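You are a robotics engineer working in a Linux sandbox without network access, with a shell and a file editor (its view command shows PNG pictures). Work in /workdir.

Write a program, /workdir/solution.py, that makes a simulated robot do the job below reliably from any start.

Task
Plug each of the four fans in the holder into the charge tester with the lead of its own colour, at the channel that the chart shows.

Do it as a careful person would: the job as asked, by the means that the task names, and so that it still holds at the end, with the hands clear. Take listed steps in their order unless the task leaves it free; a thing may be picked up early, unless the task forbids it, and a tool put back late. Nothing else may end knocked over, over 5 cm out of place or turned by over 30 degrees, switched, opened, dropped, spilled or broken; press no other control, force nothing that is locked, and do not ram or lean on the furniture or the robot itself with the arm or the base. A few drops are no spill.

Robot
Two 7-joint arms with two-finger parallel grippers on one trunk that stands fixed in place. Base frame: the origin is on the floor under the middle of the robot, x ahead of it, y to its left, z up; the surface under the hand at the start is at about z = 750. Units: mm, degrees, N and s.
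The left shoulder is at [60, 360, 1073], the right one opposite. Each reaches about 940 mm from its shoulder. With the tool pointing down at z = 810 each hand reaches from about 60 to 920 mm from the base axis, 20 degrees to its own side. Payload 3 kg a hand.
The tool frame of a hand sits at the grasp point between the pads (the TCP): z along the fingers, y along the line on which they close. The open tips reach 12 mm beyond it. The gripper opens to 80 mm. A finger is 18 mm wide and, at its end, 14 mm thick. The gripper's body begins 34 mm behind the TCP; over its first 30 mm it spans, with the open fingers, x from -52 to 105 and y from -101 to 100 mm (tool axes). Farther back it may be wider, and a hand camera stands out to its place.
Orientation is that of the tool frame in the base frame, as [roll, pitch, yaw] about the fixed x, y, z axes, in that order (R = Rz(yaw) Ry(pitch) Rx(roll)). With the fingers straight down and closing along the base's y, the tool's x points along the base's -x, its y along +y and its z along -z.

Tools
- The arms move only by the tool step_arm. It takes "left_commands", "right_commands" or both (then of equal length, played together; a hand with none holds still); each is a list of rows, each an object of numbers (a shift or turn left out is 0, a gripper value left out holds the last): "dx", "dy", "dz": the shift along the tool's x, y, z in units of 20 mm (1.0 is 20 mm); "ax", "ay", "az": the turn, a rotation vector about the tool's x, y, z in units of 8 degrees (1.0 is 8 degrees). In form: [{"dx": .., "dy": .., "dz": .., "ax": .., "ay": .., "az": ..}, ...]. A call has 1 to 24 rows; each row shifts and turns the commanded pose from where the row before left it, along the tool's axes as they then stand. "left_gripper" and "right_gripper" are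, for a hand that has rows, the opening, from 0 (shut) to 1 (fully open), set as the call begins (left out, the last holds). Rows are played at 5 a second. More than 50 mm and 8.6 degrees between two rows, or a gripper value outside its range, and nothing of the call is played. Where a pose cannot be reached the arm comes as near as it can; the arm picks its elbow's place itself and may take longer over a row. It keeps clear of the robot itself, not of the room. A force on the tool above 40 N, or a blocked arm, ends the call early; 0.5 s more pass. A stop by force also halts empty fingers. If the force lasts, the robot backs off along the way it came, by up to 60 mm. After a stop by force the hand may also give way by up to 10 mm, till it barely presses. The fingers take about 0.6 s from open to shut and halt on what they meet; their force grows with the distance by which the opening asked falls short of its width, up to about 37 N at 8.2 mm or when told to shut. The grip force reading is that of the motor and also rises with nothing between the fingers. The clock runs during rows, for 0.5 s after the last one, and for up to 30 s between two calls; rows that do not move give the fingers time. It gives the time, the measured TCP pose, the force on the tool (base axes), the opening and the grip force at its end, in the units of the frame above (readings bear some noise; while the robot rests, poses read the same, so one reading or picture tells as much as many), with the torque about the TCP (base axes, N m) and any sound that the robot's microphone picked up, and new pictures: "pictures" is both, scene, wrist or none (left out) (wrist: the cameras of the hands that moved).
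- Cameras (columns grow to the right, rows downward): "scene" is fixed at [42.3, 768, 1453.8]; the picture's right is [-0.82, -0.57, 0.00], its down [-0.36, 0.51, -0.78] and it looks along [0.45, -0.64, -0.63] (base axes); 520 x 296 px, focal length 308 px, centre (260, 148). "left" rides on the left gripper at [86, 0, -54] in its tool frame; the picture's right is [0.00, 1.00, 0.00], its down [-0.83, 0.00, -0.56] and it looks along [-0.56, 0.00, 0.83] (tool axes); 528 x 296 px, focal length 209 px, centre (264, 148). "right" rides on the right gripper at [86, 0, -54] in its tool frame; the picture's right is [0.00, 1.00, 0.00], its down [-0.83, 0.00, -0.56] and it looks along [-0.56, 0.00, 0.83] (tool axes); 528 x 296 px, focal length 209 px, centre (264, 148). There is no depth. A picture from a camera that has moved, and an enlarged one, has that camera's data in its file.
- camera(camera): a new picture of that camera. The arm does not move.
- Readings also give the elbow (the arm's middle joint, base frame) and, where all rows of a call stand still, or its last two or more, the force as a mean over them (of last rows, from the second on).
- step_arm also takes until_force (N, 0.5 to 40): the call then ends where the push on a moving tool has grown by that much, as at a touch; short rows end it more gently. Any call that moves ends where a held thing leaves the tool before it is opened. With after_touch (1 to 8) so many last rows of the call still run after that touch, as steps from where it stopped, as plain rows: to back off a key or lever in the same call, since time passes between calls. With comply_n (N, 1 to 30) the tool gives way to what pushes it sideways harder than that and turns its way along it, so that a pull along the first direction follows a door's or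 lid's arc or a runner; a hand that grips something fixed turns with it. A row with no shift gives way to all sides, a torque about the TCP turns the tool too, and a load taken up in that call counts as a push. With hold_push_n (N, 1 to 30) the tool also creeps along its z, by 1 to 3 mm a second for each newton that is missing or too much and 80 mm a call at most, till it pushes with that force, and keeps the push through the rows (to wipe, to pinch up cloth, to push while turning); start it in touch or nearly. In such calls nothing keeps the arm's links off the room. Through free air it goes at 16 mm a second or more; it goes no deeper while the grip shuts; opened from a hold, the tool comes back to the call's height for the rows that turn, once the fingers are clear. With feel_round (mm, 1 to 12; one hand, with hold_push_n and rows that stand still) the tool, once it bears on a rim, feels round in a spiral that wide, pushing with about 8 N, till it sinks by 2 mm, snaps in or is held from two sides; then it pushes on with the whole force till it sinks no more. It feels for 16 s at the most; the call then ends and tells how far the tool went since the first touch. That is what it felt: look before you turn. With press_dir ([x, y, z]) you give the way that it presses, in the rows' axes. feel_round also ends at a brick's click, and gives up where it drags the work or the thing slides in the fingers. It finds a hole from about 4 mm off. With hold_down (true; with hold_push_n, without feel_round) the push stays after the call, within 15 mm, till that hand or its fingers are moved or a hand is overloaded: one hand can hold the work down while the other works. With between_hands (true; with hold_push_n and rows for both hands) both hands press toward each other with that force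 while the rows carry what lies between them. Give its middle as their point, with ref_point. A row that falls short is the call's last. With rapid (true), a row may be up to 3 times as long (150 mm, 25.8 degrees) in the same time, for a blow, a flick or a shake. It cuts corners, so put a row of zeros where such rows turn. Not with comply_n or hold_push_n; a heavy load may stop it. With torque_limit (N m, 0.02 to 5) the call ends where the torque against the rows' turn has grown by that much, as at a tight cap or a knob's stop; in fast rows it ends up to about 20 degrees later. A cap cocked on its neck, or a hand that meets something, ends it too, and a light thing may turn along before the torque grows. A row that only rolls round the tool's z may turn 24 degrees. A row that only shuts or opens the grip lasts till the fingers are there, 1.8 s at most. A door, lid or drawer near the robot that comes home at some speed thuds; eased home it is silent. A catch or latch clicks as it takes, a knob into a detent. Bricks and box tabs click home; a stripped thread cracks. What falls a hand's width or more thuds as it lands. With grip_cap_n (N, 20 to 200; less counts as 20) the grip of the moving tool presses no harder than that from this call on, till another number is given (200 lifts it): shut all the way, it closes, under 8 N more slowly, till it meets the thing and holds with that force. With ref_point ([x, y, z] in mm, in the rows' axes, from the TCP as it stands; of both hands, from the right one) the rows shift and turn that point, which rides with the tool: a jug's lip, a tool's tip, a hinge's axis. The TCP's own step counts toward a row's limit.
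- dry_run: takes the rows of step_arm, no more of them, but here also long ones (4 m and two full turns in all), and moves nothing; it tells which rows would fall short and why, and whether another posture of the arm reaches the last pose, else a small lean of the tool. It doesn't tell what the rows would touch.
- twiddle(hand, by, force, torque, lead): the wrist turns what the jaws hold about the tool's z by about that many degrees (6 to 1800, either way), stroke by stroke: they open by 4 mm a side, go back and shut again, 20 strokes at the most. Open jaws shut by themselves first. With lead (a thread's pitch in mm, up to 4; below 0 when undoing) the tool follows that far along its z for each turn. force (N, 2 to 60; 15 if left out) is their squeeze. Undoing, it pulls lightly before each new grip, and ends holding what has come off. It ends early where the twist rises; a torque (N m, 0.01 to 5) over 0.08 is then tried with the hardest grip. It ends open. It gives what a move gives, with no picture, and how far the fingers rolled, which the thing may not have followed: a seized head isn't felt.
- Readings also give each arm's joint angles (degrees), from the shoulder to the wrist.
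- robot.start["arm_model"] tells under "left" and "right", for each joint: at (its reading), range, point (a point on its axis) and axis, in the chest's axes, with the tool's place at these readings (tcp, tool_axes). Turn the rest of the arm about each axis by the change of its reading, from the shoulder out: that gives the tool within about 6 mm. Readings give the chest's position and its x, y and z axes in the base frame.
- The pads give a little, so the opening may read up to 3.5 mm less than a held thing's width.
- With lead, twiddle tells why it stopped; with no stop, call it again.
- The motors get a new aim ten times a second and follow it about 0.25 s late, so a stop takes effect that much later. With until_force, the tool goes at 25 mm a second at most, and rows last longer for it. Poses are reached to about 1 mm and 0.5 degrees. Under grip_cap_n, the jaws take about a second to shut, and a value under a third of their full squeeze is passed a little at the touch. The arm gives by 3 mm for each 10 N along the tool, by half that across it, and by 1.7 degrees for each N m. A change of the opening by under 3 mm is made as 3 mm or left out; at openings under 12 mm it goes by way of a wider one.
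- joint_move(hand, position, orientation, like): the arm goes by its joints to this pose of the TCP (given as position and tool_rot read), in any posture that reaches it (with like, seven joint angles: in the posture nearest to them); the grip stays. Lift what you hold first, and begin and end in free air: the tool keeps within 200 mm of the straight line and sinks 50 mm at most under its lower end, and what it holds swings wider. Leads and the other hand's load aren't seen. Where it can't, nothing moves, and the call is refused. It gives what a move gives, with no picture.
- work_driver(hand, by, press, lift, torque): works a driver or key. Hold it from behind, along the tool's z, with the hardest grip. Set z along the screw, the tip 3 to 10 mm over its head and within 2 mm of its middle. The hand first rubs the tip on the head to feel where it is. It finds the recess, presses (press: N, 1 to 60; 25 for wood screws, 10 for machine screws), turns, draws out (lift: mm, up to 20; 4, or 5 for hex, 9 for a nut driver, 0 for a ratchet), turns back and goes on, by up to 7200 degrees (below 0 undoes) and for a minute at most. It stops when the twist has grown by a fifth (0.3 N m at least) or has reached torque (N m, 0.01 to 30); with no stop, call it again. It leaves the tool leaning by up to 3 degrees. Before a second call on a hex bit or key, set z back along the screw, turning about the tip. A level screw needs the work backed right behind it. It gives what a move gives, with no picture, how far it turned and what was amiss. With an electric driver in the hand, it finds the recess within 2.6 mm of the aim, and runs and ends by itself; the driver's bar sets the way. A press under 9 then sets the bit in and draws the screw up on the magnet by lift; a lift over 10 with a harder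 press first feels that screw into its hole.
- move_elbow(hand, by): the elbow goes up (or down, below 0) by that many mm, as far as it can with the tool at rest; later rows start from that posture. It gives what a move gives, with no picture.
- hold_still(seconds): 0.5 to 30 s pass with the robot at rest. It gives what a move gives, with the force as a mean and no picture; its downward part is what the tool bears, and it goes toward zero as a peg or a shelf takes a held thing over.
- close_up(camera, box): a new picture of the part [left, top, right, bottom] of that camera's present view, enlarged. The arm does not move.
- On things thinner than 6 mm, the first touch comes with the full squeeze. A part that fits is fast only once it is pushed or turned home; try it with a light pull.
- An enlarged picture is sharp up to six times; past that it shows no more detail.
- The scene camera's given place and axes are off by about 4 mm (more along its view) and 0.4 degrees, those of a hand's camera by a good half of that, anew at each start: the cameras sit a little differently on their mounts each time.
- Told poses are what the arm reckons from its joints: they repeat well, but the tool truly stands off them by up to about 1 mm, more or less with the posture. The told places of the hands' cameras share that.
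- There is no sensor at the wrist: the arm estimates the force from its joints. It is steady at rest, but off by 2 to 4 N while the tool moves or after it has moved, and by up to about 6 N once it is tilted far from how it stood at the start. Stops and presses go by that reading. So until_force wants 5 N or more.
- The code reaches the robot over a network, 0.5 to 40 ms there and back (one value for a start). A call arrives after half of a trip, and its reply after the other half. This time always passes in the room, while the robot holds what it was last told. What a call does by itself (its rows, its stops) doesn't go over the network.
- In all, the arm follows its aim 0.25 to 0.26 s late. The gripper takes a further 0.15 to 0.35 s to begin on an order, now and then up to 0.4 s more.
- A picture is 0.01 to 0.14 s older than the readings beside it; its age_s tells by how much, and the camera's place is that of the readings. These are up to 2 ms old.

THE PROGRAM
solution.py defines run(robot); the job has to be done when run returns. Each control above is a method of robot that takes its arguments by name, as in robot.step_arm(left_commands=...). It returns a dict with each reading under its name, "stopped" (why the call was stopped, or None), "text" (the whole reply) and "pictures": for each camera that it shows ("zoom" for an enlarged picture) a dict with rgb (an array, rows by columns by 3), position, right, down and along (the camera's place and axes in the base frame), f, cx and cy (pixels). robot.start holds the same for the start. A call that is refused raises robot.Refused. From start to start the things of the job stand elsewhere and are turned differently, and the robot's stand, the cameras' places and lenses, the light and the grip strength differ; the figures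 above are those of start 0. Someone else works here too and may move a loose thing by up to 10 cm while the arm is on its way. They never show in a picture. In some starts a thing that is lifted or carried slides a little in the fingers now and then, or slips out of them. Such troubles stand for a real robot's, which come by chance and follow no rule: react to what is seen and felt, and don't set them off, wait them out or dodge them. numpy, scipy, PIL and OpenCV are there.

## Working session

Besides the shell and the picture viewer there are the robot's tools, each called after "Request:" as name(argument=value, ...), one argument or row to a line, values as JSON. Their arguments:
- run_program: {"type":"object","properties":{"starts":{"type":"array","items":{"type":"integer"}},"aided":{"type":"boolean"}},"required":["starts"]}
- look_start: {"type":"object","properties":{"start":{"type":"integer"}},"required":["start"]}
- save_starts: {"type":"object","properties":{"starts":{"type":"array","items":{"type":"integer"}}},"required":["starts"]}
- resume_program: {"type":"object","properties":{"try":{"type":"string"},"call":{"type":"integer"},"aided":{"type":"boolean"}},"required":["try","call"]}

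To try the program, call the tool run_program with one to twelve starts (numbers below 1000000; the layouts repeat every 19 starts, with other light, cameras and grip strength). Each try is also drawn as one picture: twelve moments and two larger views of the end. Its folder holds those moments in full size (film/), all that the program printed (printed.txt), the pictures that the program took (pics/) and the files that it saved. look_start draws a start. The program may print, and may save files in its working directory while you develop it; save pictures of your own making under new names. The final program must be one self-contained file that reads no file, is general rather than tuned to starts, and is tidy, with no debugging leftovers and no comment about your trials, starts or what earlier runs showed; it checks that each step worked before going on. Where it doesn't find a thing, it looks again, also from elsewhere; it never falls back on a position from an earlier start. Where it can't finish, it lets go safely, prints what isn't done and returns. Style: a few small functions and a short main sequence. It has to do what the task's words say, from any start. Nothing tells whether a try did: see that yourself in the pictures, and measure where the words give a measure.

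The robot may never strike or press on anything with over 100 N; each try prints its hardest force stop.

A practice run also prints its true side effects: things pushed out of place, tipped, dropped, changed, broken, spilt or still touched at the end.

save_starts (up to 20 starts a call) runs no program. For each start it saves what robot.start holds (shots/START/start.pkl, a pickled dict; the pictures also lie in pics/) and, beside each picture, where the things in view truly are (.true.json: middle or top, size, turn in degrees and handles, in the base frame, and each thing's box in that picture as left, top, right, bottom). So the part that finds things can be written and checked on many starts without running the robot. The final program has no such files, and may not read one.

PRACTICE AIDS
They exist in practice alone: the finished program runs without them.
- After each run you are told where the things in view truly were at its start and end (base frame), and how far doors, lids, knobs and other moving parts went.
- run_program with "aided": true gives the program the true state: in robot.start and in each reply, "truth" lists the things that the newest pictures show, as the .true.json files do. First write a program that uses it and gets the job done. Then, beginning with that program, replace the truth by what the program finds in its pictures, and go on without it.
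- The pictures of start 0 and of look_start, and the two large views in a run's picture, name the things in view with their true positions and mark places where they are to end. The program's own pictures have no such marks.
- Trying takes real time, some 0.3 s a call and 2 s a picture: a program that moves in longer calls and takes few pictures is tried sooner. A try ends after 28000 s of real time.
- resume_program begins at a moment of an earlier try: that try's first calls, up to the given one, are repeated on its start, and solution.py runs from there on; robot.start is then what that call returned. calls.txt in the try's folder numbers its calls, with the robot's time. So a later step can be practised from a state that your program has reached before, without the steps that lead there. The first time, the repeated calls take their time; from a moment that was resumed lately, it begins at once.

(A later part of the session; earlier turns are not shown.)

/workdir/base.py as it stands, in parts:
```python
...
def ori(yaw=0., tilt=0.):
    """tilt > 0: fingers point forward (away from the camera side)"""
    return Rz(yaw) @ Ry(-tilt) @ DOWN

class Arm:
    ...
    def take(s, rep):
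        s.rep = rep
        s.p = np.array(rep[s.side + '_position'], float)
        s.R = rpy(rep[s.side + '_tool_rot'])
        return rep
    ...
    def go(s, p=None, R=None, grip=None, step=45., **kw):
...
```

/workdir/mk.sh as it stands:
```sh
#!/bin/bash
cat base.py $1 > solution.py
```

```bash
cd /workdir; ls -R runs/003_start0; cat runs/003_start0/calls.txt; head -120 runs/003_start0/printed.txt
```

```text
runs/003_start0:
P.pkl
calls.txt
film
film.png
pics
printed.txt
solution.py

runs/003_start0/film:
00_0s.png
01_0s.png
02_5s.png
03_5s.png
04_6s.png
05_6s.png
06_12s.png
07_12s.png
08_18s.png
09_18s.png
10_20s.png
11_20s.png

runs/003_start0/pics:
000_left.json
000_left.png
000_right.json
000_right.png
000_scene.json
000_scene.png
002_left.json
002_left.png
004_right.json
004_right.png
005_zoom.json
005_zoom.png
008_left.json
008_left.png
009_zoom.json
009_zoom.png
011_right.json
011_right.png
012_zoom.json
012_zoom.png
013_scene.json
013_scene.png
018_right.json
018_right.png
019_zoom.json
019_zoom.png
024_left.json
024_left.png
025_zoom.json
025_zoom.png
1 2.1 s step_arm
2 2.1 s camera
3 3.6 s step_arm
4 3.6 s camera
5 3.7 s close_up
6 5.1 s step_arm
7 5.1 s camera
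8 5.2 s close_up
9 6.1 s step_arm
10 6.1 s camera
11 6.1 s close_up
12 6.2 s camera
13 7.3 s step_arm
14 12.3 s step_arm
15 13.3 s step_arm
16 13.3 s camera
17 13.3 s close_up
18 15.5 s step_arm
19 18.4 s step_arm
20 19.5 s step_arm
21 19.5 s camera
22 19.6 s close_up
t: 2.1
left_position: [470.5, 276.3, 901.2]
left_tool_rot: [179.6, 19.8, 180.0]
left_force: [-0.9, 0.4, 1.1]
left_wrist_torque: [0.08, 0.03, -0.04]
left_grip_width: 80.0
left_gripper_force: 0.1
left_joint angles: [-18.4, -6.3, 28.0, 163.8, -17.9, 2.5, 27.8]
left_elbow: [107.9, 334.9, 1395.1]
right_position: [554.7, -144.2, 1047.5]
right_tool_rot: [180.0, -0.1, 180.0]
right_force: [-0.2, 0.3, -0.5]
right_wrist_torque: [-0.09, -0.11, -0.03]
right_grip_width: 80.0
right_gripper_force: 0.0
right_joint angles: [19.5, 0.1, 4.0, 122.0, 0.0, 58.0, 23.5]
right_elbow: [136.0, -326.8, 1389.0]
left joints allow a turn about the tool's z of: [250.0, -160.0]
chest position: [-0.2, 0.1, 1072.9]
chest axes: [[1.0, 0.0, 0.0001], [0.0, 1.0, -0.0001], [-0.0001, 0.0001, 1.0]]
L1 {'position': array([371.5, 276. , 923. ]), 'right': array([-0.0041,  1.    ,  0.0056]), 'down': array([ 0.5879, -0.0022,  0.8089]), 'along': array([ 0.8089,  0.0066, -0.5879]), 'f': 209.4, 'cx': 264.0, 'cy': 148.0, 'age_s': 0.031, 'rgb': (296, 528, 3)}
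t: 3.6
left_position: [470.1, 276.0, 900.1]
left_tool_rot: [179.8, 19.8, -179.9]
left_force: [-1.1, -0.5, 0.8]
left_wrist_torque: [0.01, -0.17, 0.01]
left_grip_width: 80.0
left_gripper_force: 0.0
left_joint angles: [-18.5, -6.1, 28.0, 163.8, -18.0, 2.1, 27.8]
left_elbow: [109.1, 336.3, 1394.9]
right_position: [480.0, -70.4, 899.8]
right_tool_rot: [-179.9, 20.0, 179.9]
right_force: [-1.3, -1.2, 0.0]
right_wrist_torque: [0.05, -0.23, 0.12]
right_grip_width: 80.0
right_gripper_force: 0.0
right_joint angles: [26.8, 7.0, 5.8, 143.1, -42.2, 17.2, 71.8]
right_elbow: [162.9, -298.0, 1377.0]
right joints allow a turn about the tool's z of: [50.0, -290.0]
chest position: [-0.2, -0.1, 1072.9]
chest axes: [[1.0, 0.0, 0.0001], [0.0, 1.0, 0.0001], [-0.0001, -0.0001, 1.0]]
R1 {'position': array([381.8, -70.2, 920.7]), 'right': array([ 0.0014,  1.    , -0.0014]), 'down': array([5.850e-01, 4.000e-04, 8.111e-01]), 'along': array([ 0.8111, -0.002 , -0.585 ]), 'f': 209.4, 'cx': 264.0, 'cy': 148.0, 'age_s': 0.028, 'rgb': (296, 528, 3)}
taken
R1z {'position': array([381.7, -70.2, 920.7]), 'right': array([ 6.0e-04,  1.0e+00, -1.4e-03]), 'down': array([5.854e-01, 8.000e-04, 8.108e-01]), 'along': array([ 0.8108, -0.0013, -0.5854]), 'f': 418.8, 'cx': 264.0, 'cy': 216.0, 'age_s': 0.024, 'rgb': (296, 528, 3)}
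2.00 times; it has an f, cx and cy of its own
t: 5.1
left_position: [460.3, 313.6, 839.0]
left_tool_rot: [-179.6, 20.3, -179.9]
left_force: [0.4, -0.5, 0.9]
left_wrist_torque: [-0.03, -0.13, 0.01]
left_grip_width: 80.0
left_gripper_force: 0.0
left_joint angles: [-47.1, 12.5, 39.5, 151.3, -104.5, 4.3, 94.1]
left_elbow: [186.9, 419.9, 1367.9]
right_position: [480.3, -70.8, 899.9]
right_tool_rot: [180.0, 19.9, 179.9]
right_force: [-1.3, -0.8, 0.3]
right_wrist_torque: [0.01, -0.26, 0.12]
right_grip_width: 80.0
right_gripper_force: 0.0
right_joint angles: [26.7, 7.0, 5.9, 143.1, -41.7, 17.1, 71.2]
right_elbow: [163.2, -299.0, 1377.1]
left joints allow a turn about the tool's z of: [360.0, -30.0]
chest position: [-0.1, -0.1, 1072.9]
chest axes: [[1.0, 0.0, 0.0], [0.0, 1.0, 0.0001], [0.0, -0.0001, 1.0]]
L2 {'position': array([361.2, 314.5, 860.1]), 'right': array([ 4.0e-04,  1.0e+00, -7.2e-03]), 'down': array([0.5811, 0.0056, 0.8138]), 'along': array([ 0.8138, -0.0045, -0.5811]), 'f': 209.4, 'cx': 264.0, 'cy': 148.0, 'age_s': 0.023, 'rgb': (296, 528, 3)}
L2z {'position': array([361.2, 314.5, 860.1]), 'right': array([ 6.e-04,  1.e+00, -7.e-03]), 'down': array([0.5814, 0.0053, 0.8136]), 'along': array([ 0.8136, -0.0046, -0.5814]), 'f': 516.5, 'cx': 261.5, 'cy': 118.4, 'age_s': 0.043, 'rgb': (296, 528, 3)}
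t: 6.1
left_position: [459.8, 313.3, 838.9]
left_tool_rot: [-179.6, 20.1, -180.0]
left_force: [0.1, 0.0, -0.3]
left_wrist_torque: [0.04, -0.1, -0.06]
left_grip_width: 80.0
left_gripper_force: 0.1
left_joint angles: [-46.9, 12.4, 39.4, 151.5, -103.8, 4.3, 93.5]
left_elbow: [186.9, 419.1, 1368.0]
right_position: [469.6, -69.8, 840.8]
right_tool_rot: [180.0, 20.0, 179.9]
right_force: [-1.7, 0.2, 1.3]
right_wrist_torque: [-0.09, -0.21, 0.07]
right_grip_width: 80.0
right_gripper_force: 0.1
right_joint angles: [31.2, 15.8, -0.2, 140.9, -59.8, 11.8, 88.8]
right_elbow: [202.0, -275.0, 1355.1]
right joints allow a turn about the tool's z of: [130.0, -300.0]
chest position: [-0.3, -0.1, 1072.9]
chest axes: [[1.0, 0.0, 0.0002], [0.0, 1.0, 0.0001], [-0.0002, -0.0001, 1.0]]
R2 {'position': array([371.5, -69.9, 861.4]), 'right': array([ 5.e-04,  1.e+00, -5.e-04]), 'down': array([5.847e-01, 1.000e-04, 8.113e-01]), 'along': array([ 8.113e-01, -6.000e-04, -5.847e-01]), 'f': 209.4, 'cx': 264.0, 'cy': 148.0, 'age_s': 0.052, 'rgb': (296, 528, 3)}
R2z {'position': array([371.5, -69.9, 861.4]), 'right': array([ 3.e-04,  1.e+00, -6.e-04]), 'down': array([5.851e-01, 3.000e-04, 8.109e-01]), 'along': array([ 8.109e-01, -6.000e-04, -5.852e-01]), 'f': 516.5, 'cx': 261.5, 'cy': 118.4, 'age_s': 0.049, 'rgb': (296, 528, 3)}
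S {'position': array([  42.3,  768. , 1453.8]), 'right': array([-0.8202, -0.572 ,  0.    ]), 'down': array([-0.3577,  0.5129, -0.7804]), 'along': array([ 0.4464, -0.6401, -0.6253]), 'f': 308.4, 'cx': 260.0, 'cy': 148.0, 'age_s': 0.074, 'rgb': (296, 520, 3)}
t: 7.3
left_position: [460.3, 313.1, 838.7]
left_tool_rot: [-179.6, 20.1, -180.0]
left_force: [-0.5, 0.5, -0.7]
left_wrist_torque: [-0.22, -0.12, -0.07]
left_grip_width: 80.0
left_gripper_force: 0.0
left_joint angles: [-46.9, 12.4, 39.4, 151.5, -103.7, 4.3, 93.5]
left_elbow: [186.9, 419.1, 1368.0]
right_position: [400.6, -158.2, 859.1]
right_tool_rot: [179.7, 0.3, -179.7]
right_force: [-0.1, 1.9, -1.2]
right_wrist_torque: [-0.09, 0.1, -0.06]
right_grip_width: 80.0
right_gripper_force: 0.0
right_joint angles: [10.1, 0.2, 20.5, 157.4, 0.2, 22.0, 30.1]
right_elbow: [131.9, -318.0, 1389.1]
right joints allow a turn about the tool's z of: [80.0, -240.0]
chest position: [-0.1, -0.0, 1072.9]
chest axes: [[1.0, 0.0, 0.0], [0.0, 1.0, 0.0], [0.0, 0.0, 1.0]]
R3 {'position': array([399.5, -71.6, 863.3]), 'right': array([1.0e+00, 5.9e-03, 8.0e-04]), 'down': array([ 0.0044, -0.8274,  0.5616]), 'along': array([ 0.0039, -0.5616, -0.8274]), 'f': 209.4, 'cx': 264.0, 'cy': 148.0, 'age_s': 0.044, 'rgb': (296, 528, 3)}
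R3z {'position': array([399.6, -71.5, 863.3]), 'right': array([1.0e+00, 5.9e-03, 8.0e-04]), 'down': array([ 0.0044, -0.8274,  0.5615]), 'along': array([ 0.0039, -0.5615, -0.8274]), 'f': 516.5, 'cx': 261.5, 'cy': 118.4, 'age_s': 0.04, 'rgb': (296, 528, 3)}
t: 15.5
left_position: [399.7, 373.9, 880.0]
left_tool_rot: [-179.9, -0.1, -179.9]
left_force: [-0.5, -1.7, -1.4]
left_wrist_torque: [0.2, -0.21, 0.0]
left_grip_width: 80.0
left_gripper_force: 0.2
left_joint angles: [-116.1, 37.6, 101.2, 162.1, -59.0, 44.1, 38.2]
```

View /workdir/runs/003_start0/film.png

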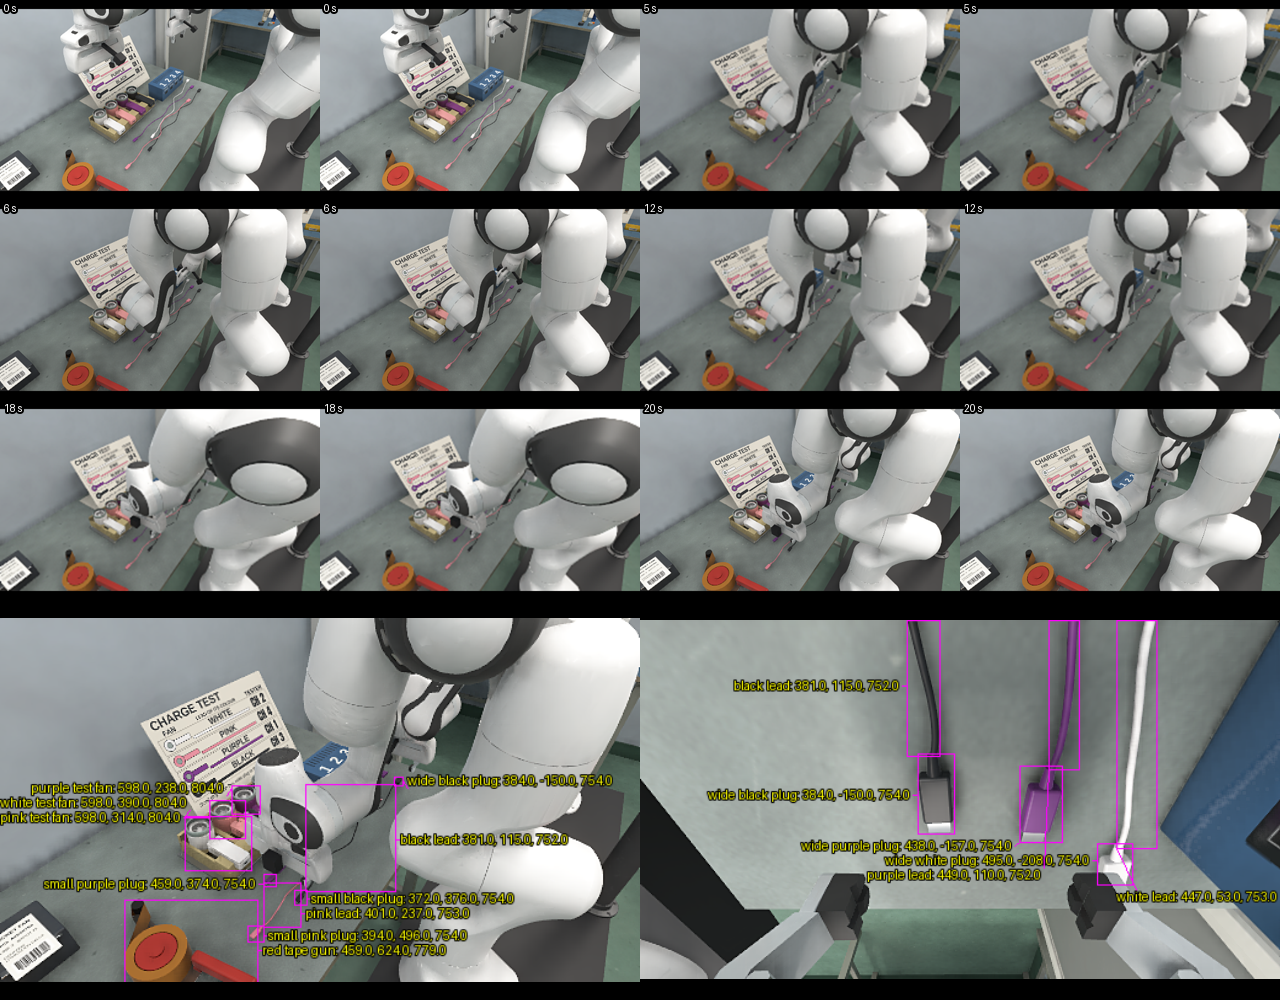

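```bash
cd /workdir; cat > show.py <<'E'
import pickle,sys,numpy as np,cv2
from PIL import Image
def sheet(ims,cols=3,out='tmp/s.png',scale=1,names=None):
    ims=[np.ascontiguousarray(i) for i in ims]
    h=max(i.shape[0] for i in ims); w=max(i.shape[1] for i in ims)
    rows=(len(ims)+cols-1)//cols
    S=np.zeros((rows*h*scale,cols*w*scale,3),np.uint8)
    for k,i in enumerate(ims):
        if i.ndim==2: i=np.dstack([i]*3)
        i=i.copy()
        if scale!=1: i=cv2.resize(i,None,fx=scale,fy=scale,interpolation=cv2.INTER_CUBIC)
        if names: cv2.putText(i,str(names[k]),(3,14),0,.5,(255,255,0),1)
        y,x=k//cols*h*scale,k%cols*w*scale
        S[y:y+i.shape[0],x:x+i.shape[1]]=i
    Image.fromarray(S).save(out)
if __name__=='__main__':
    P=pickle.load(open(sys.argv[1],'rb'))
    cols=int(sys.argv[2]) if len(sys.argv)>2 else 3
    keys=sys.argv[4:] or list(P)
    sheet([P[k]['rgb'] for k in keys],cols,names=keys,scale=int(sys.argv[3]) if len(sys.argv)>3 else 1)
E
python3 show.py runs/003_start0/P.pkl
```

```text
(no output)
```

View /workdir/tmp/s.png

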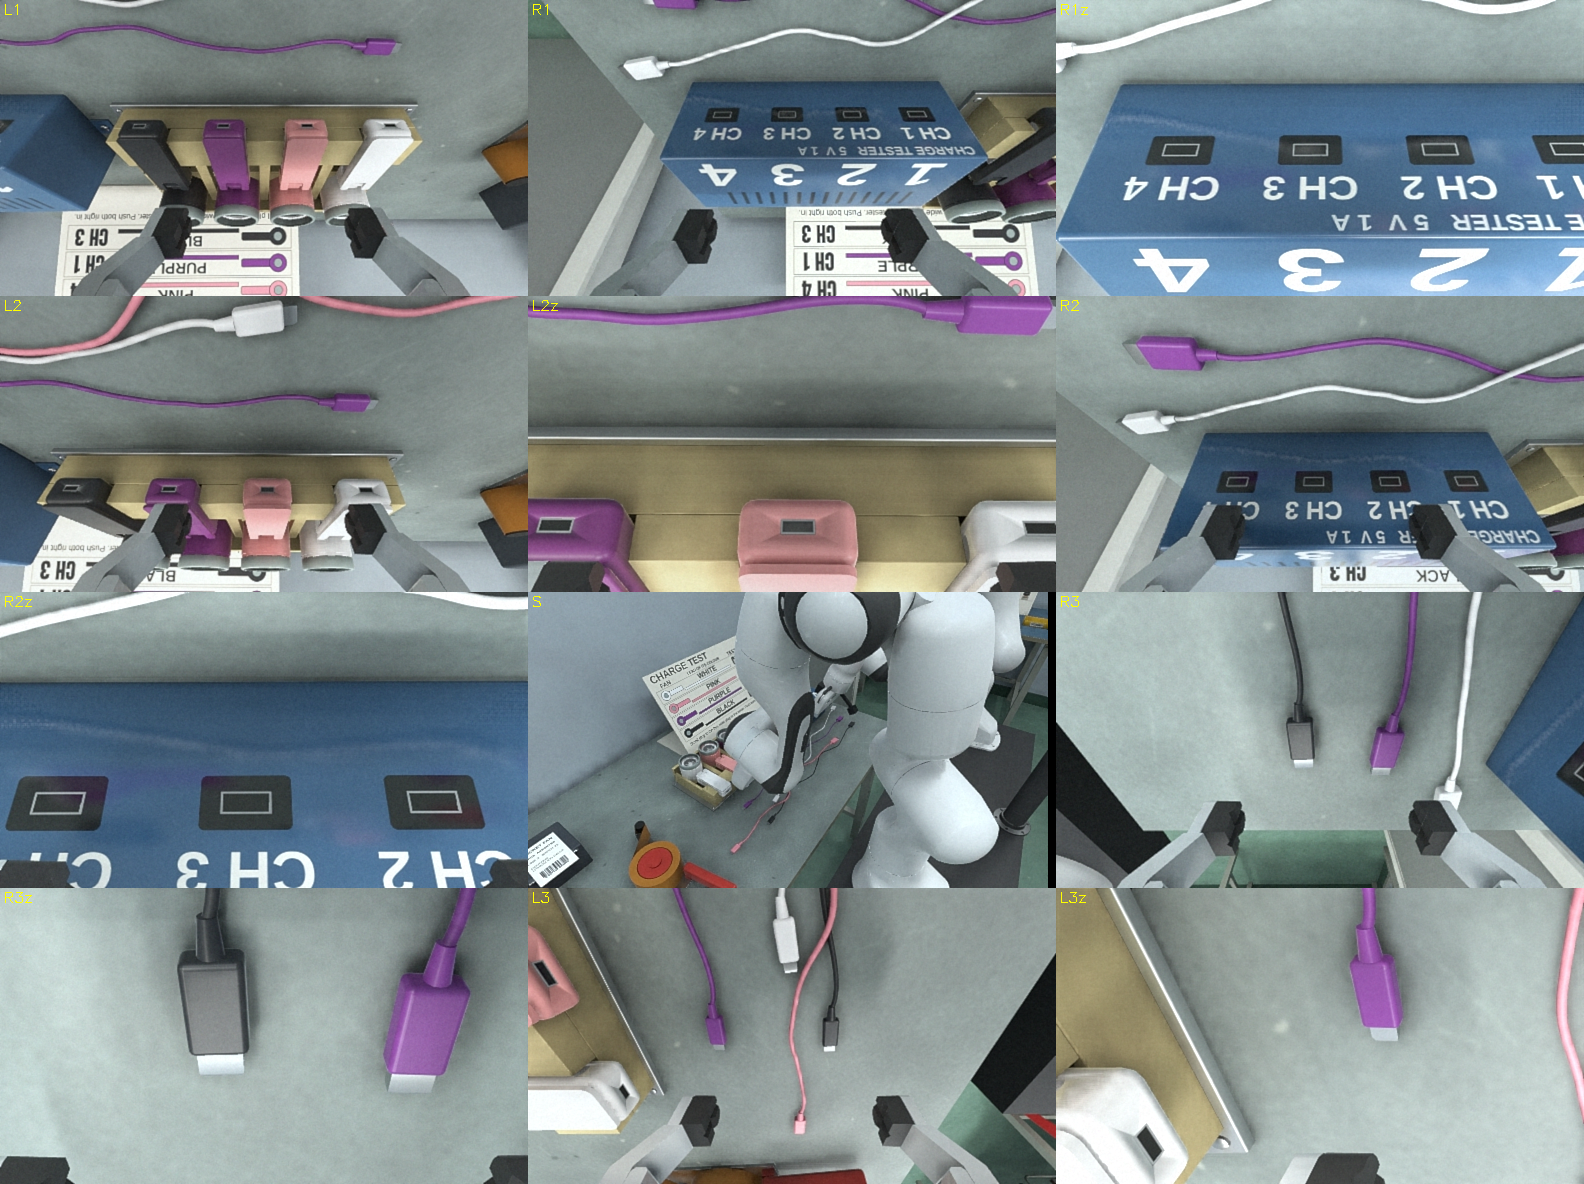

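```bash
cd /workdir; cat > geo.py <<'E'
import numpy as np,pickle
def ray(p,u,v):
    d=p['along']+p['right']*(u-p['cx'])/p['f']+p['down']*(v-p['cy'])/p['f']
    return d/np.linalg.norm(d)
def proj(p,X):
    d=np.asarray(X,float)-p['position']; z=d@p['along']
    return np.stack([p['cx']+p['f']*(d@p['right'])/z,p['cy']+p['f']*(d@p['down'])/z],-1)
def tri(obs):
    A=np.zeros((3,3));b=np.zeros(3)
    for p,u,v in obs:
        d=ray(p,u,v);M=np.eye(3)-np.outer(d,d);A+=M;b+=M@p['position']
    return np.linalg.solve(A,b)
def onp(p,u,v,ax,val):
    d=ray(p,u,v);return p['position']+d*(val-p['position'][ax])/d[ax]
E
python3 -c "
from geo import *
np.set_printoptions(precision=1,suppress=True)
P=pickle.load(open('runs/003_start0/P.pkl','rb'))
print('ch3',tri([(P['R1z'],1310-1056,150),(P['R2z'],246,802-592)]))
print('ch4',tri([(P['R1z'],1180-1056,150),(P['R2z'],58,802-592)]))
print('ch2',tri([(P['R1z'],1440-1056,150),(P['R2z'],434,802-592)]))
print('ch1',tri([(P['R1'],916-528,115),(P['R2'],1464-1056,481-296)]))
x=tri([(P['R1z'],1310-1056,150),(P['R2z'],246,802-592)])[0]
for u,v in [(220,792),(271,813),(200,775),(292,828),(246,682)]: print(onp(P['R2z'],u,v-592,0,x))
for u,v in [(692,83),(938,83),(661,158),(989,158)]: print(onp(P['R1'],u-528,v,0,x))
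print('pink',X:=tri([(P['L1'],307,126),(P['L2z'],797-528,526-296)]))
print('white',tri([(P['L1'],388,126),(P['L2'],366,490-296),(P['L3'],620-528,1092-888)]))
for u,v in [(780,519),(815,533),(740,500),(858,570)]: print(onp(P['L2z'],u-528,v-296,0,X[0]))
for u,v in [(178,960),(245,960),(188,1053),(249,1053)]: print(onp(P['R3z'],u,v-888,2,759))
for u,v in [(199,1073),(243,1073)]: print(onp(P['R3z'],u,v-888,2,756.7))
for u,v in [(1354,958),(1393,958),(1367,1027),(1403,1027)]: print(onp(P['L3z'],u-1056,v-888,2,757.5))
for u,v in [(1372,1040),(1398,1040)]: print(onp(P['L3z'],u-1056,v-888,2,755))
"

```

```text
ch3 [507.6 -74.5 795.7]
ch4 [ 507.8 -128.9  795.6]
ch2 [507.6 -20.3 795.7]
ch1 [508.4  33.3 795.2]
[507.6 -82.1 792.5]
[507.6 -67.3 799.1]
[507.6 -88.3 786.9]
[507.6 -61.5 803.6]
[507.6 -75.3 751.3]
[ 507.6 -166.2  753.4]
[507.6  68.5 753.5]
[ 507.6 -164.4  838.8]
[507.6  70.4 838.7]
pink [514.7 316.5 793.9]
white [509.7 390.3 796.2]
[514.7 310.9 791.5]
[514.7 322.  796.1]
[514.7 297.7 784.9]
[514.7 334.6 807.8]
[ 380.8 -129.5  759. ]
[ 396.2 -129.4  759. ]
[ 381.1 -157.   759. ]
[ 396.9 -156.9  759. ]
[ 383.1 -165.9  756.7]
[ 395.2 -165.9  756.7]
[458.5 358.9 757.5]
[447.6 358.9 757.5]
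[460.1 382.9 757.5]
[449.1 382.9 757.5]
[460.8 389.9 755. ]
[452.6 389.9 755. ]
```

```bash
cd /workdir; cat > e2.py <<'E'
def run(robot):
    L, R = Arm(robot,'left'), Arm(robot,'right')
    P={}
    def snap(name,cam,box=None):
        rep = robot.camera(camera=cam) if box is None else robot.close_up(camera=cam, box=box)
        P[name]=rep['pictures'][cam if box is None else 'zoom']
        P[name]['hand']=(R.p.copy(),R.R.copy())
        return rep
    r=R.go([500,-70,1000],ori(0,0),grip=0.2)
    r=L.go([500,400,1050],ori(-45,20))
    r=L.go([500,240,960],ori(-90,50)); print(r['text'])
    R.go()
    snap('a','left')
    snap('az','left',[132,74,396,222])
    R.go(R=ori(-90,0));R.go()
    snap('b','left')
    snap('bz','left',[132,74,396,222])
    R.go(R=ori(90,0));R.go()
    snap('c','left')
    snap('cz','left',[132,74,396,222])
    R.go([500,0,1020],R=ori(0,0));R.go()
    snap('d','left')
    snap('dz','left',[198,111,330,185])
    R.go([500,0,1020],R=ori(90,0));R.go()
    snap('e','left')
    snap('ez','left',[198,111,330,185])
    snap('f','right')
    R.go(grip=0);R.go()
    snap('g','right')
    pickle.dump(P,open('P.pkl','wb'))
E
./mk.sh e2.py
```

```text
(no output)
```

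Request:
run_program(
  starts=[0],
)

```text
start 0: the program ran to its end; ended at 28 s after 26 calls; force stops 0; side effects: none; picture: runs/004_start0/film.png
truly, at the start (base frame, mm): white lead middle [447.0, 53.0, 753.0]; small white plug middle [405.0, 312.0, 754.0], turned 8.0 degrees; wide white plug middle [495.0, -208.0, 754.0], turned -170.0 degrees; pink lead middle [401.0, 237.0, 753.0]; small pink plug middle [394.0, 496.0, 754.0], turned -2.0 degrees; wide pink plug middle [391.0, -25.0, 755.0], turned 171.0 degrees; purple lead middle [449.0, 110.0, 752.0]; small purple plug middle [459.0, 374.0, 754.0], turned -2.0 degrees; wide purple plug middle [438.0, -157.0, 754.0], turned 178.0 degrees; black lead middle [381.0, 115.0, 752.0]; small black plug middle [372.0, 376.0, 754.0], turned 3.0 degrees; wide black plug middle [384.0, -150.0, 754.0], turned -178.0 degrees; white test fan middle [598.0, 390.0, 804.0], turned -180.0 degrees; pink test fan middle [598.0, 314.0, 804.0], turned -180.0 degrees; purple test fan middle [598.0, 238.0, 804.0], turned -180.0 degrees; black test fan middle [598.0, 162.0, 804.0], turned -180.0 degrees
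truly, at the end (base frame, mm): white lead middle [447.0, 53.0, 753.0]; small white plug middle [405.0, 312.0, 754.0], turned 8.0 degrees; wide white plug middle [495.0, -208.0, 754.0], turned -170.0 degrees; pink lead middle [401.0, 237.0, 753.0]; small pink plug middle [394.0, 496.0, 754.0], turned -2.0 degrees; wide pink plug middle [391.0, -25.0, 755.0], turned 171.0 degrees; purple lead middle [449.0, 110.0, 752.0]; small purple plug middle [459.0, 374.0, 754.0], turned -2.0 degrees; wide purple plug middle [438.0, -157.0, 754.0], turned 178.0 degrees; black lead middle [381.0, 115.0, 752.0]; small black plug middle [372.0, 376.0, 754.0], turned 3.0 degrees; wide black plug middle [384.0, -150.0, 754.0], turned -178.0 degrees; purple test fan middle [598.0, 238.0, 804.0], turned -180.0 degrees; pink test fan middle [598.0, 314.0, 804.0], turned -180.0 degrees; black test fan middle [598.0, 162.0, 804.0], turned -180.0 degrees; white test fan middle [598.0, 390.0, 804.0], turned -180.0 degrees
t: 5.5
left_position: [500.7, 240.0, 959.6]
left_tool_rot: [179.3, 50.1, 89.2]
left_force: [-1.3, 0.7, 2.4]
left_wrist_torque: [0.19, 0.23, 0.08]
left_grip_width: 80.0
left_gripper_force: 0.1
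left_joint angles: [29.3, -1.5, -29.1, 143.2, 62.3, 59.0, -134.6]
left_elbow: [135.0, 364.0, 1391.0]
right_position: [499.6, -70.4, 1000.2]
right_tool_rot: [-180.0, 0.1, 179.9]
right_force: [-0.4, -0.5, -0.7]
right_wrist_torque: [0.02, -0.07, 0.08]
right_grip_width: 15.6
right_gripper_force: 0.1
right_joint angles: [24.3, 1.2, 9.1, 128.3, -0.3, 50.4, 33.7]
right_elbow: [134.9, -311.9, 1387.0]
left joints allow a turn about the tool's z of: [70.0, -250.0]
chest position: [-0.2, 0.2, 1072.9]
chest axes: [[1.0, 0.0, 0.0001], [0.0, 1.0, -0.0002], [-0.0001, 0.0002, 1.0]]
```

```bash
cd /workdir; python3 show.py runs/004_start0/P.pkl
```

```text
(no output)
```

View /workdir/tmp/s.png

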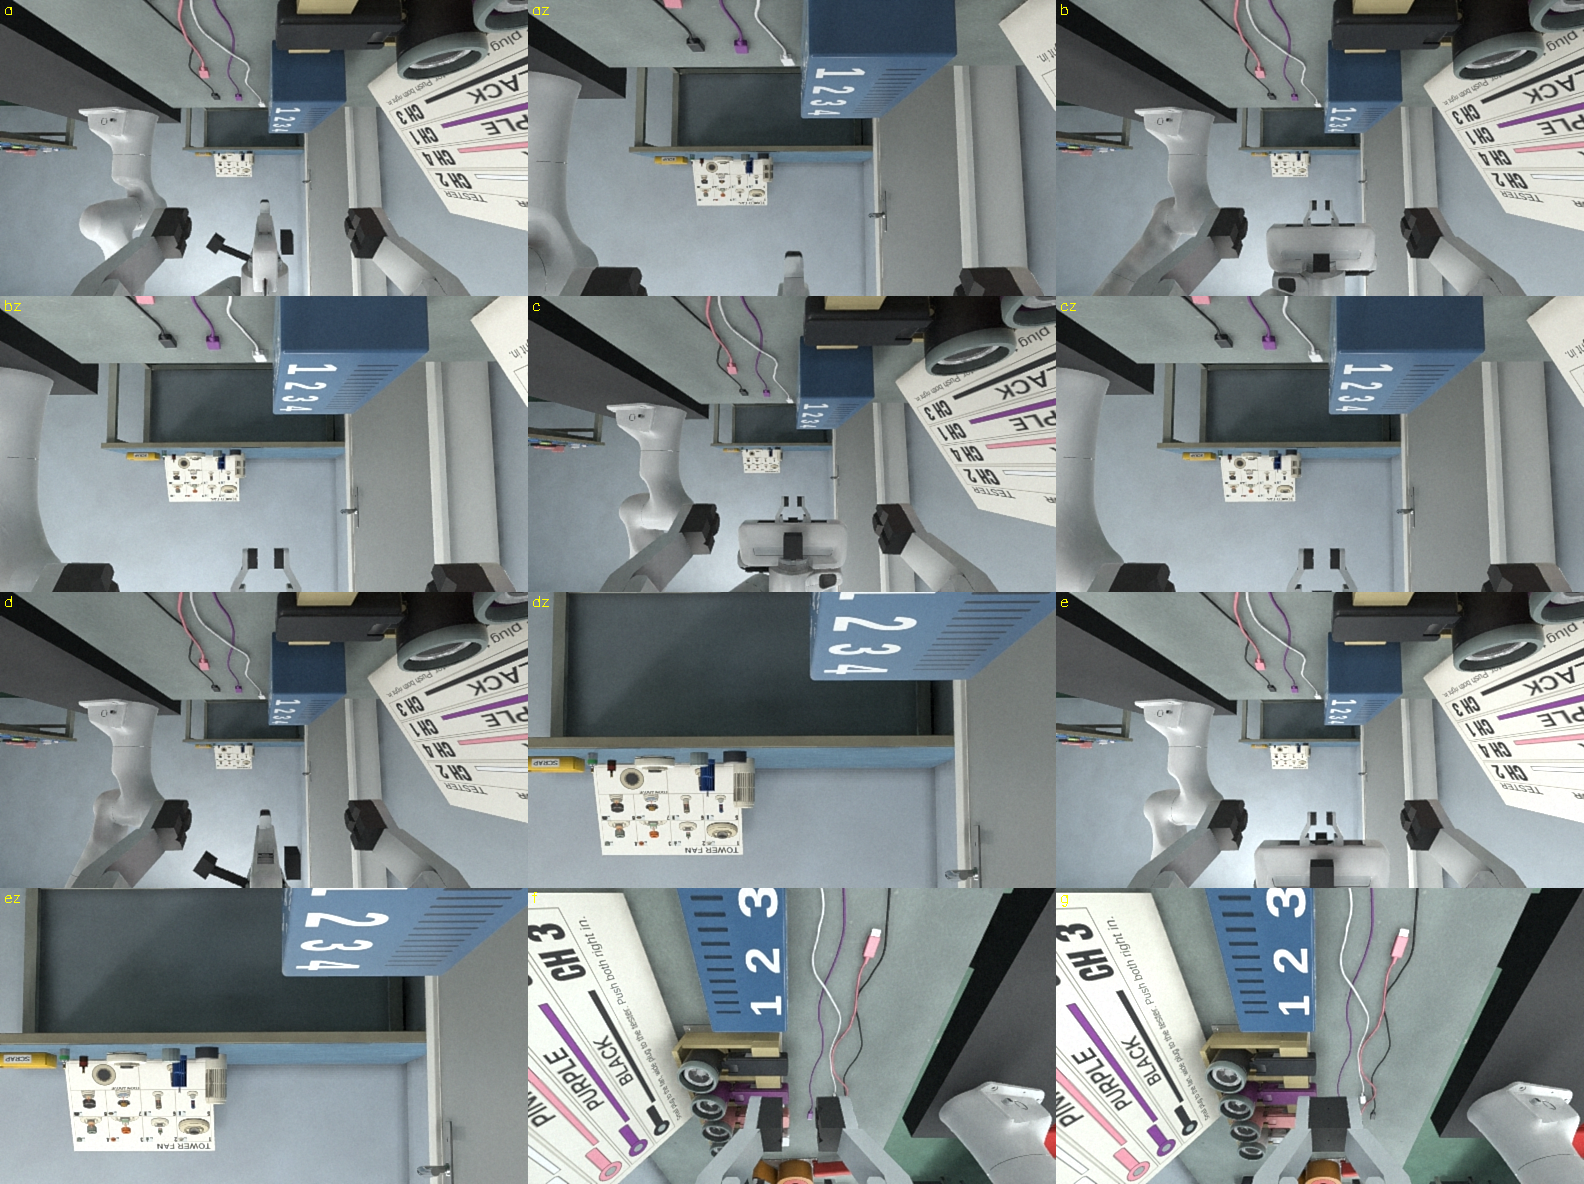

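```bash
cd /workdir; cat > e2.py <<'E'
def run(robot):
    L, R = Arm(robot,'left'), Arm(robot,'right')
    P={}
    def snap(name,cam,box=None):
        rep = robot.camera(camera=cam) if box is None else robot.close_up(camera=cam, box=box)
        P[name]=rep['pictures'][cam if box is None else 'zoom']
        P[name]['hand']=(R.p.copy(),R.R.copy())
        return rep
    r=R.go([500,-150,900],ori(0,0),grip=0.2)
    r=L.go([500,400,1050],ori(-45,20))
    r=L.go([450,240,1000],ori(-90,56)); print(r['text'])
    R.go([450,-150,890])
    R.go()
    snap('a','left')
    snap('az','left',[198,111,330,185])
    R.go([450,-150,960],R=ori(-90,0));R.go([450,-150,890]);R.go()
    snap('bz','left',[198,111,330,185])
    R.go([450,-150,960]);R.go(R=ori(0,0));R.go(R=ori(90,0));R.go([450,-150,890]);R.go()
    snap('cz','left',[198,111,330,185])
    R.go([450,0,960],R=ori(0,0));R.go()
    snap('dz','left',[220,125,308,175])
    R.go([450,0,960],R=ori(90,0));R.go()
    snap('ez','left',[220,125,308,175])
    pickle.dump(P,open('P.pkl','wb'))
E
./mk.sh e2.py
```

```text
(no output)
```

Request:
run_program(
  starts=[0],
  aided=true,
)

```text
start 0: the program ran to its end; ended at 28 s after 23 calls; force stops 0; side effects: none; picture: runs/005_start0/film.png
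truly, at the start (base frame, mm): white lead middle [447.0, 53.0, 753.0]; small white plug middle [405.0, 312.0, 754.0], turned 8.0 degrees; wide white plug middle [495.0, -208.0, 754.0], turned -170.0 degrees; pink lead middle [401.0, 237.0, 753.0]; small pink plug middle [394.0, 496.0, 754.0], turned -2.0 degrees; wide pink plug middle [391.0, -25.0, 755.0], turned 171.0 degrees; purple lead middle [449.0, 110.0, 752.0]; small purple plug middle [459.0, 374.0, 754.0], turned -2.0 degrees; wide purple plug middle [438.0, -157.0, 754.0], turned 178.0 degrees; black lead middle [381.0, 115.0, 752.0]; small black plug middle [372.0, 376.0, 754.0], turned 3.0 degrees; wide black plug middle [384.0, -150.0, 754.0], turned -178.0 degrees; white test fan middle [598.0, 390.0, 804.0], turned -180.0 degrees; pink test fan middle [598.0, 314.0, 804.0], turned -180.0 degrees; purple test fan middle [598.0, 238.0, 804.0], turned -180.0 degrees; black test fan middle [598.0, 162.0, 804.0], turned -180.0 degrees
truly, at the end (base frame, mm): white lead middle [447.0, 53.0, 753.0]; small white plug middle [405.0, 312.0, 754.0], turned 8.0 degrees; wide white plug middle [495.0, -208.0, 754.0], turned -170.0 degrees; pink lead middle [401.0, 237.0, 753.0]; small pink plug middle [394.0, 496.0, 754.0], turned -2.0 degrees; wide pink plug middle [391.0, -25.0, 755.0], turned 171.0 degrees; purple lead middle [449.0, 110.0, 752.0]; small purple plug middle [459.0, 374.0, 754.0], turned -2.0 degrees; wide purple plug middle [438.0, -157.0, 754.0], turned 178.0 degrees; black lead middle [381.0, 115.0, 752.0]; small black plug middle [372.0, 376.0, 754.0], turned 3.0 degrees; wide black plug middle [384.0, -150.0, 754.0], turned -178.0 degrees; purple test fan middle [598.0, 238.0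, 804.0], turned -180.0 degrees; pink test fan middle [598.0, 314.0, 804.0], turned -180.0 degrees; black test fan middle [598.0, 162.0, 804.0], turned -180.0 degrees; white test fan middle [598.0, 390.0, 804.0], turned -180.0 degrees
t: 5.4
left_position: [451.0, 240.1, 1000.5]
left_tool_rot: [179.9, 56.2, 90.0]
left_force: [-0.7, 0.7, 1.8]
left_wrist_torque: [0.17, 0.3, 0.15]
left_grip_width: 80.0
left_gripper_force: 0.0
left_joint angles: [33.8, -16.0, -35.8, 152.0, 57.9, 59.5, -130.2]
left_elbow: [68.1, 413.1, 1395.1]
right_position: [500.5, -150.5, 900.7]
right_tool_rot: [179.9, 0.0, 180.0]
right_force: [-0.5, 0.1, 0.1]
right_wrist_torque: [0.0, -0.04, 0.01]
right_grip_width: 15.6
right_gripper_force: 0.1
right_joint angles: [20.2, 6.1, 5.2, 139.7, -0.7, 34.2, 25.9]
right_elbow: [165.1, -313.0, 1379.0]
left joints allow a turn about the tool's z of: [80.0, -250.0]
chest position: [0.0, -0.0, 1072.9]
chest axes: [[1.0, 0.0, -0.0001], [0.0, 1.0, 0.0], [0.0001, 0.0, 1.0]]
```

```bash
cd /workdir; cat > v.py <<'E'
from geo import *
from show import sheet
import cv2
P=pickle.load(open('runs/005_start0/P.pkl','rb'))
ims=[]
for k,ax in (('az',0),('dz',0),('cz',1),('ez',1)):
    p=P[k];hp,hR=p['hand']
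    a=np.arange(-130,130,1/3);z=np.arange(-140,30,1/3)
    A,Z=np.meshgrid(a,z)
    X=hp+A[...,None]*hR[:,ax]+Z[...,None]*hR[:,2]
    uv=proj(p,X).astype(np.float32)-.5
    im=cv2.remap(p['rgb'],uv[...,0],uv[...,1],cv2.INTER_CUBIC)
    for t in range(-120,130,20):
        x=int((t+130)*3);cv2.line(im,(x,0),(x,600),(255,0,0),1);cv2.putText(im,str(t),(x,500),0,.4,(255,255,0))
    for t in range(-120,30,20):
        y=int((t+140)*3);cv2.line(im,(0,y),(800,y),(255,0,0),1);cv2.putText(im,str(t),(0,y),0,.4,(255,255,0))
    ims.append(im)
sheet(ims,2)
E
python3 v.py
```

```text
(no output)
```

View /workdir/tmp/s.png

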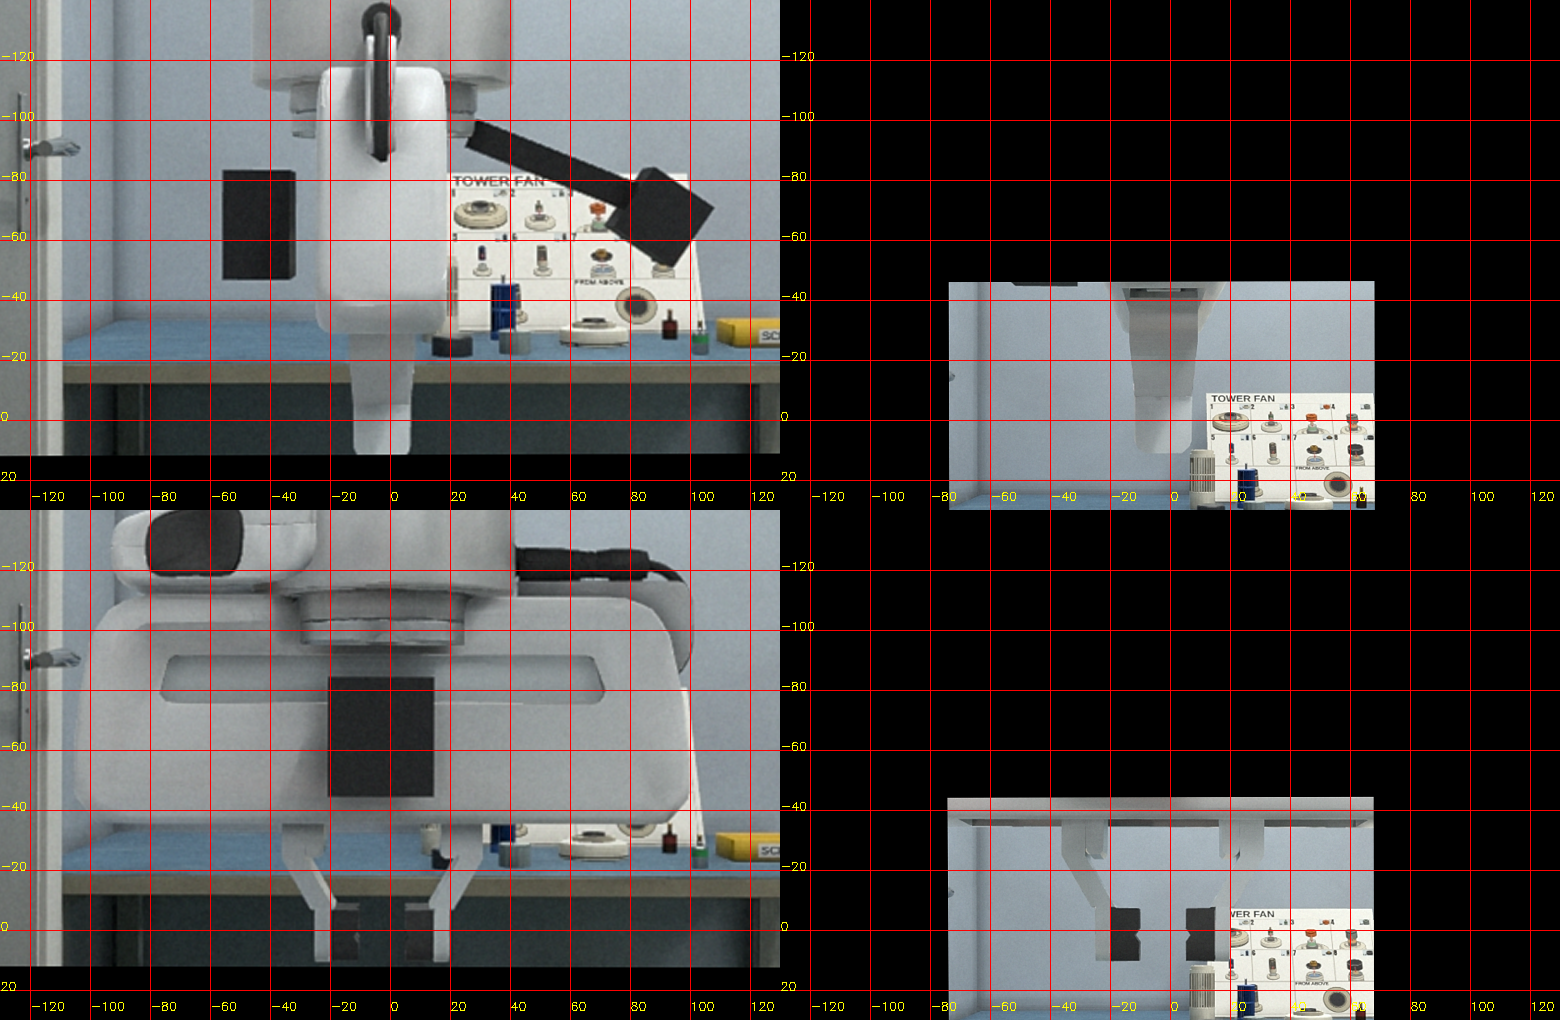

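```bash
cd /workdir; cat >> base.py <<'E'

np.set_printoptions(precision=2, suppress=True, linewidth=200)
P={}
def snap(robot,name,cam,box=None):
    rep = robot.camera(camera=cam) if box is None else robot.close_up(camera=cam, box=box)
    P[name]=rep['pictures'][cam if box is None else 'zoom']
    pickle.dump(P,open('P.pkl','wb'))
    return rep
def st(a,tag=''):
    r=a.rep;s=a.side
    extra=[l for l in r['text'].split('\n') if not l.startswith(('left','right','chest','t:'))]
    print(tag,'t',r['t'],r[s+'_position'],r[s+'_tool_rot'],'F',r[s+'_force'],'T',r[s+'_wrist_torque'],'w',r[s+'_grip_width'],r[s+'_gripper_force'],r['stopped'],extra)
def truth(rep,name):
    for t in rep.get('truth',[]):
        if t['name']==name: return t
def still(a,n=2,**kw):
    return a.take(a.r.step_arm(**{a.side+'_commands':[{}]*n},**kw))
def rel(a,d,n=1,**kw):
    d=a.R.T@np.array(d,float)/20/n
    return a.take(a.r.step_arm(**{a.side+'_commands':[dict(dx=float(d[0]),dy=float(d[1]),dz=float(d[2]))]*n},**kw))
def fine(a,p,R=None,**kw):
    a.go(p,R,**kw); still(a)
    if np.linalg.norm(a.p-p)>.25: a.go(p,R); still(a)
E
cat > e3.py <<'E'
def run(robot):
    L, R = Arm(robot,'left'), Arm(robot,'right')
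    print(list(robot.start.keys()), type(robot.start['truth']))
    h=-88; u=np.array([np.cos(np.radians(h)),np.sin(np.radians(h)),0])
    c=np.array([384,-150,754.5])-u*4.5-u*2
    O=ori(h,8)
    R.go([390,-150,900],O,grip=.4); st(R)
    fine(R,np.array([c[0],c[1],785]),O); st(R)
    snap(robot,'pre','right')
    rel(R,[0,0,-30],6,until_force=5); st(R,'touch')
    still(R); st(R)
    still(R); st(R)
    rel(R,[0,0,1]); st(R)
    still(R); st(R)
    rel(R,[0,0,1]); st(R)
    still(R); st(R)
    snap(robot,'low','right')
    still(R,5,right_gripper=0); st(R,'grip')
    snap(robot,'grip','right',[198,190,330,264])
    rel(R,[0,0,60],3); st(R)
    snap(robot,'up','right',[198,190,330,264])
    R.go([440,-75,830],ori(0,8)); st(R)
    r=snap(robot,'front','right')
    print(truth(r,'wide black plug'))
    snap(robot,'frontz','right',[198,190,330,264])
    snap(robot,'scene','scene')
E
./mk.sh e3.py
```

```text
(no output)
```

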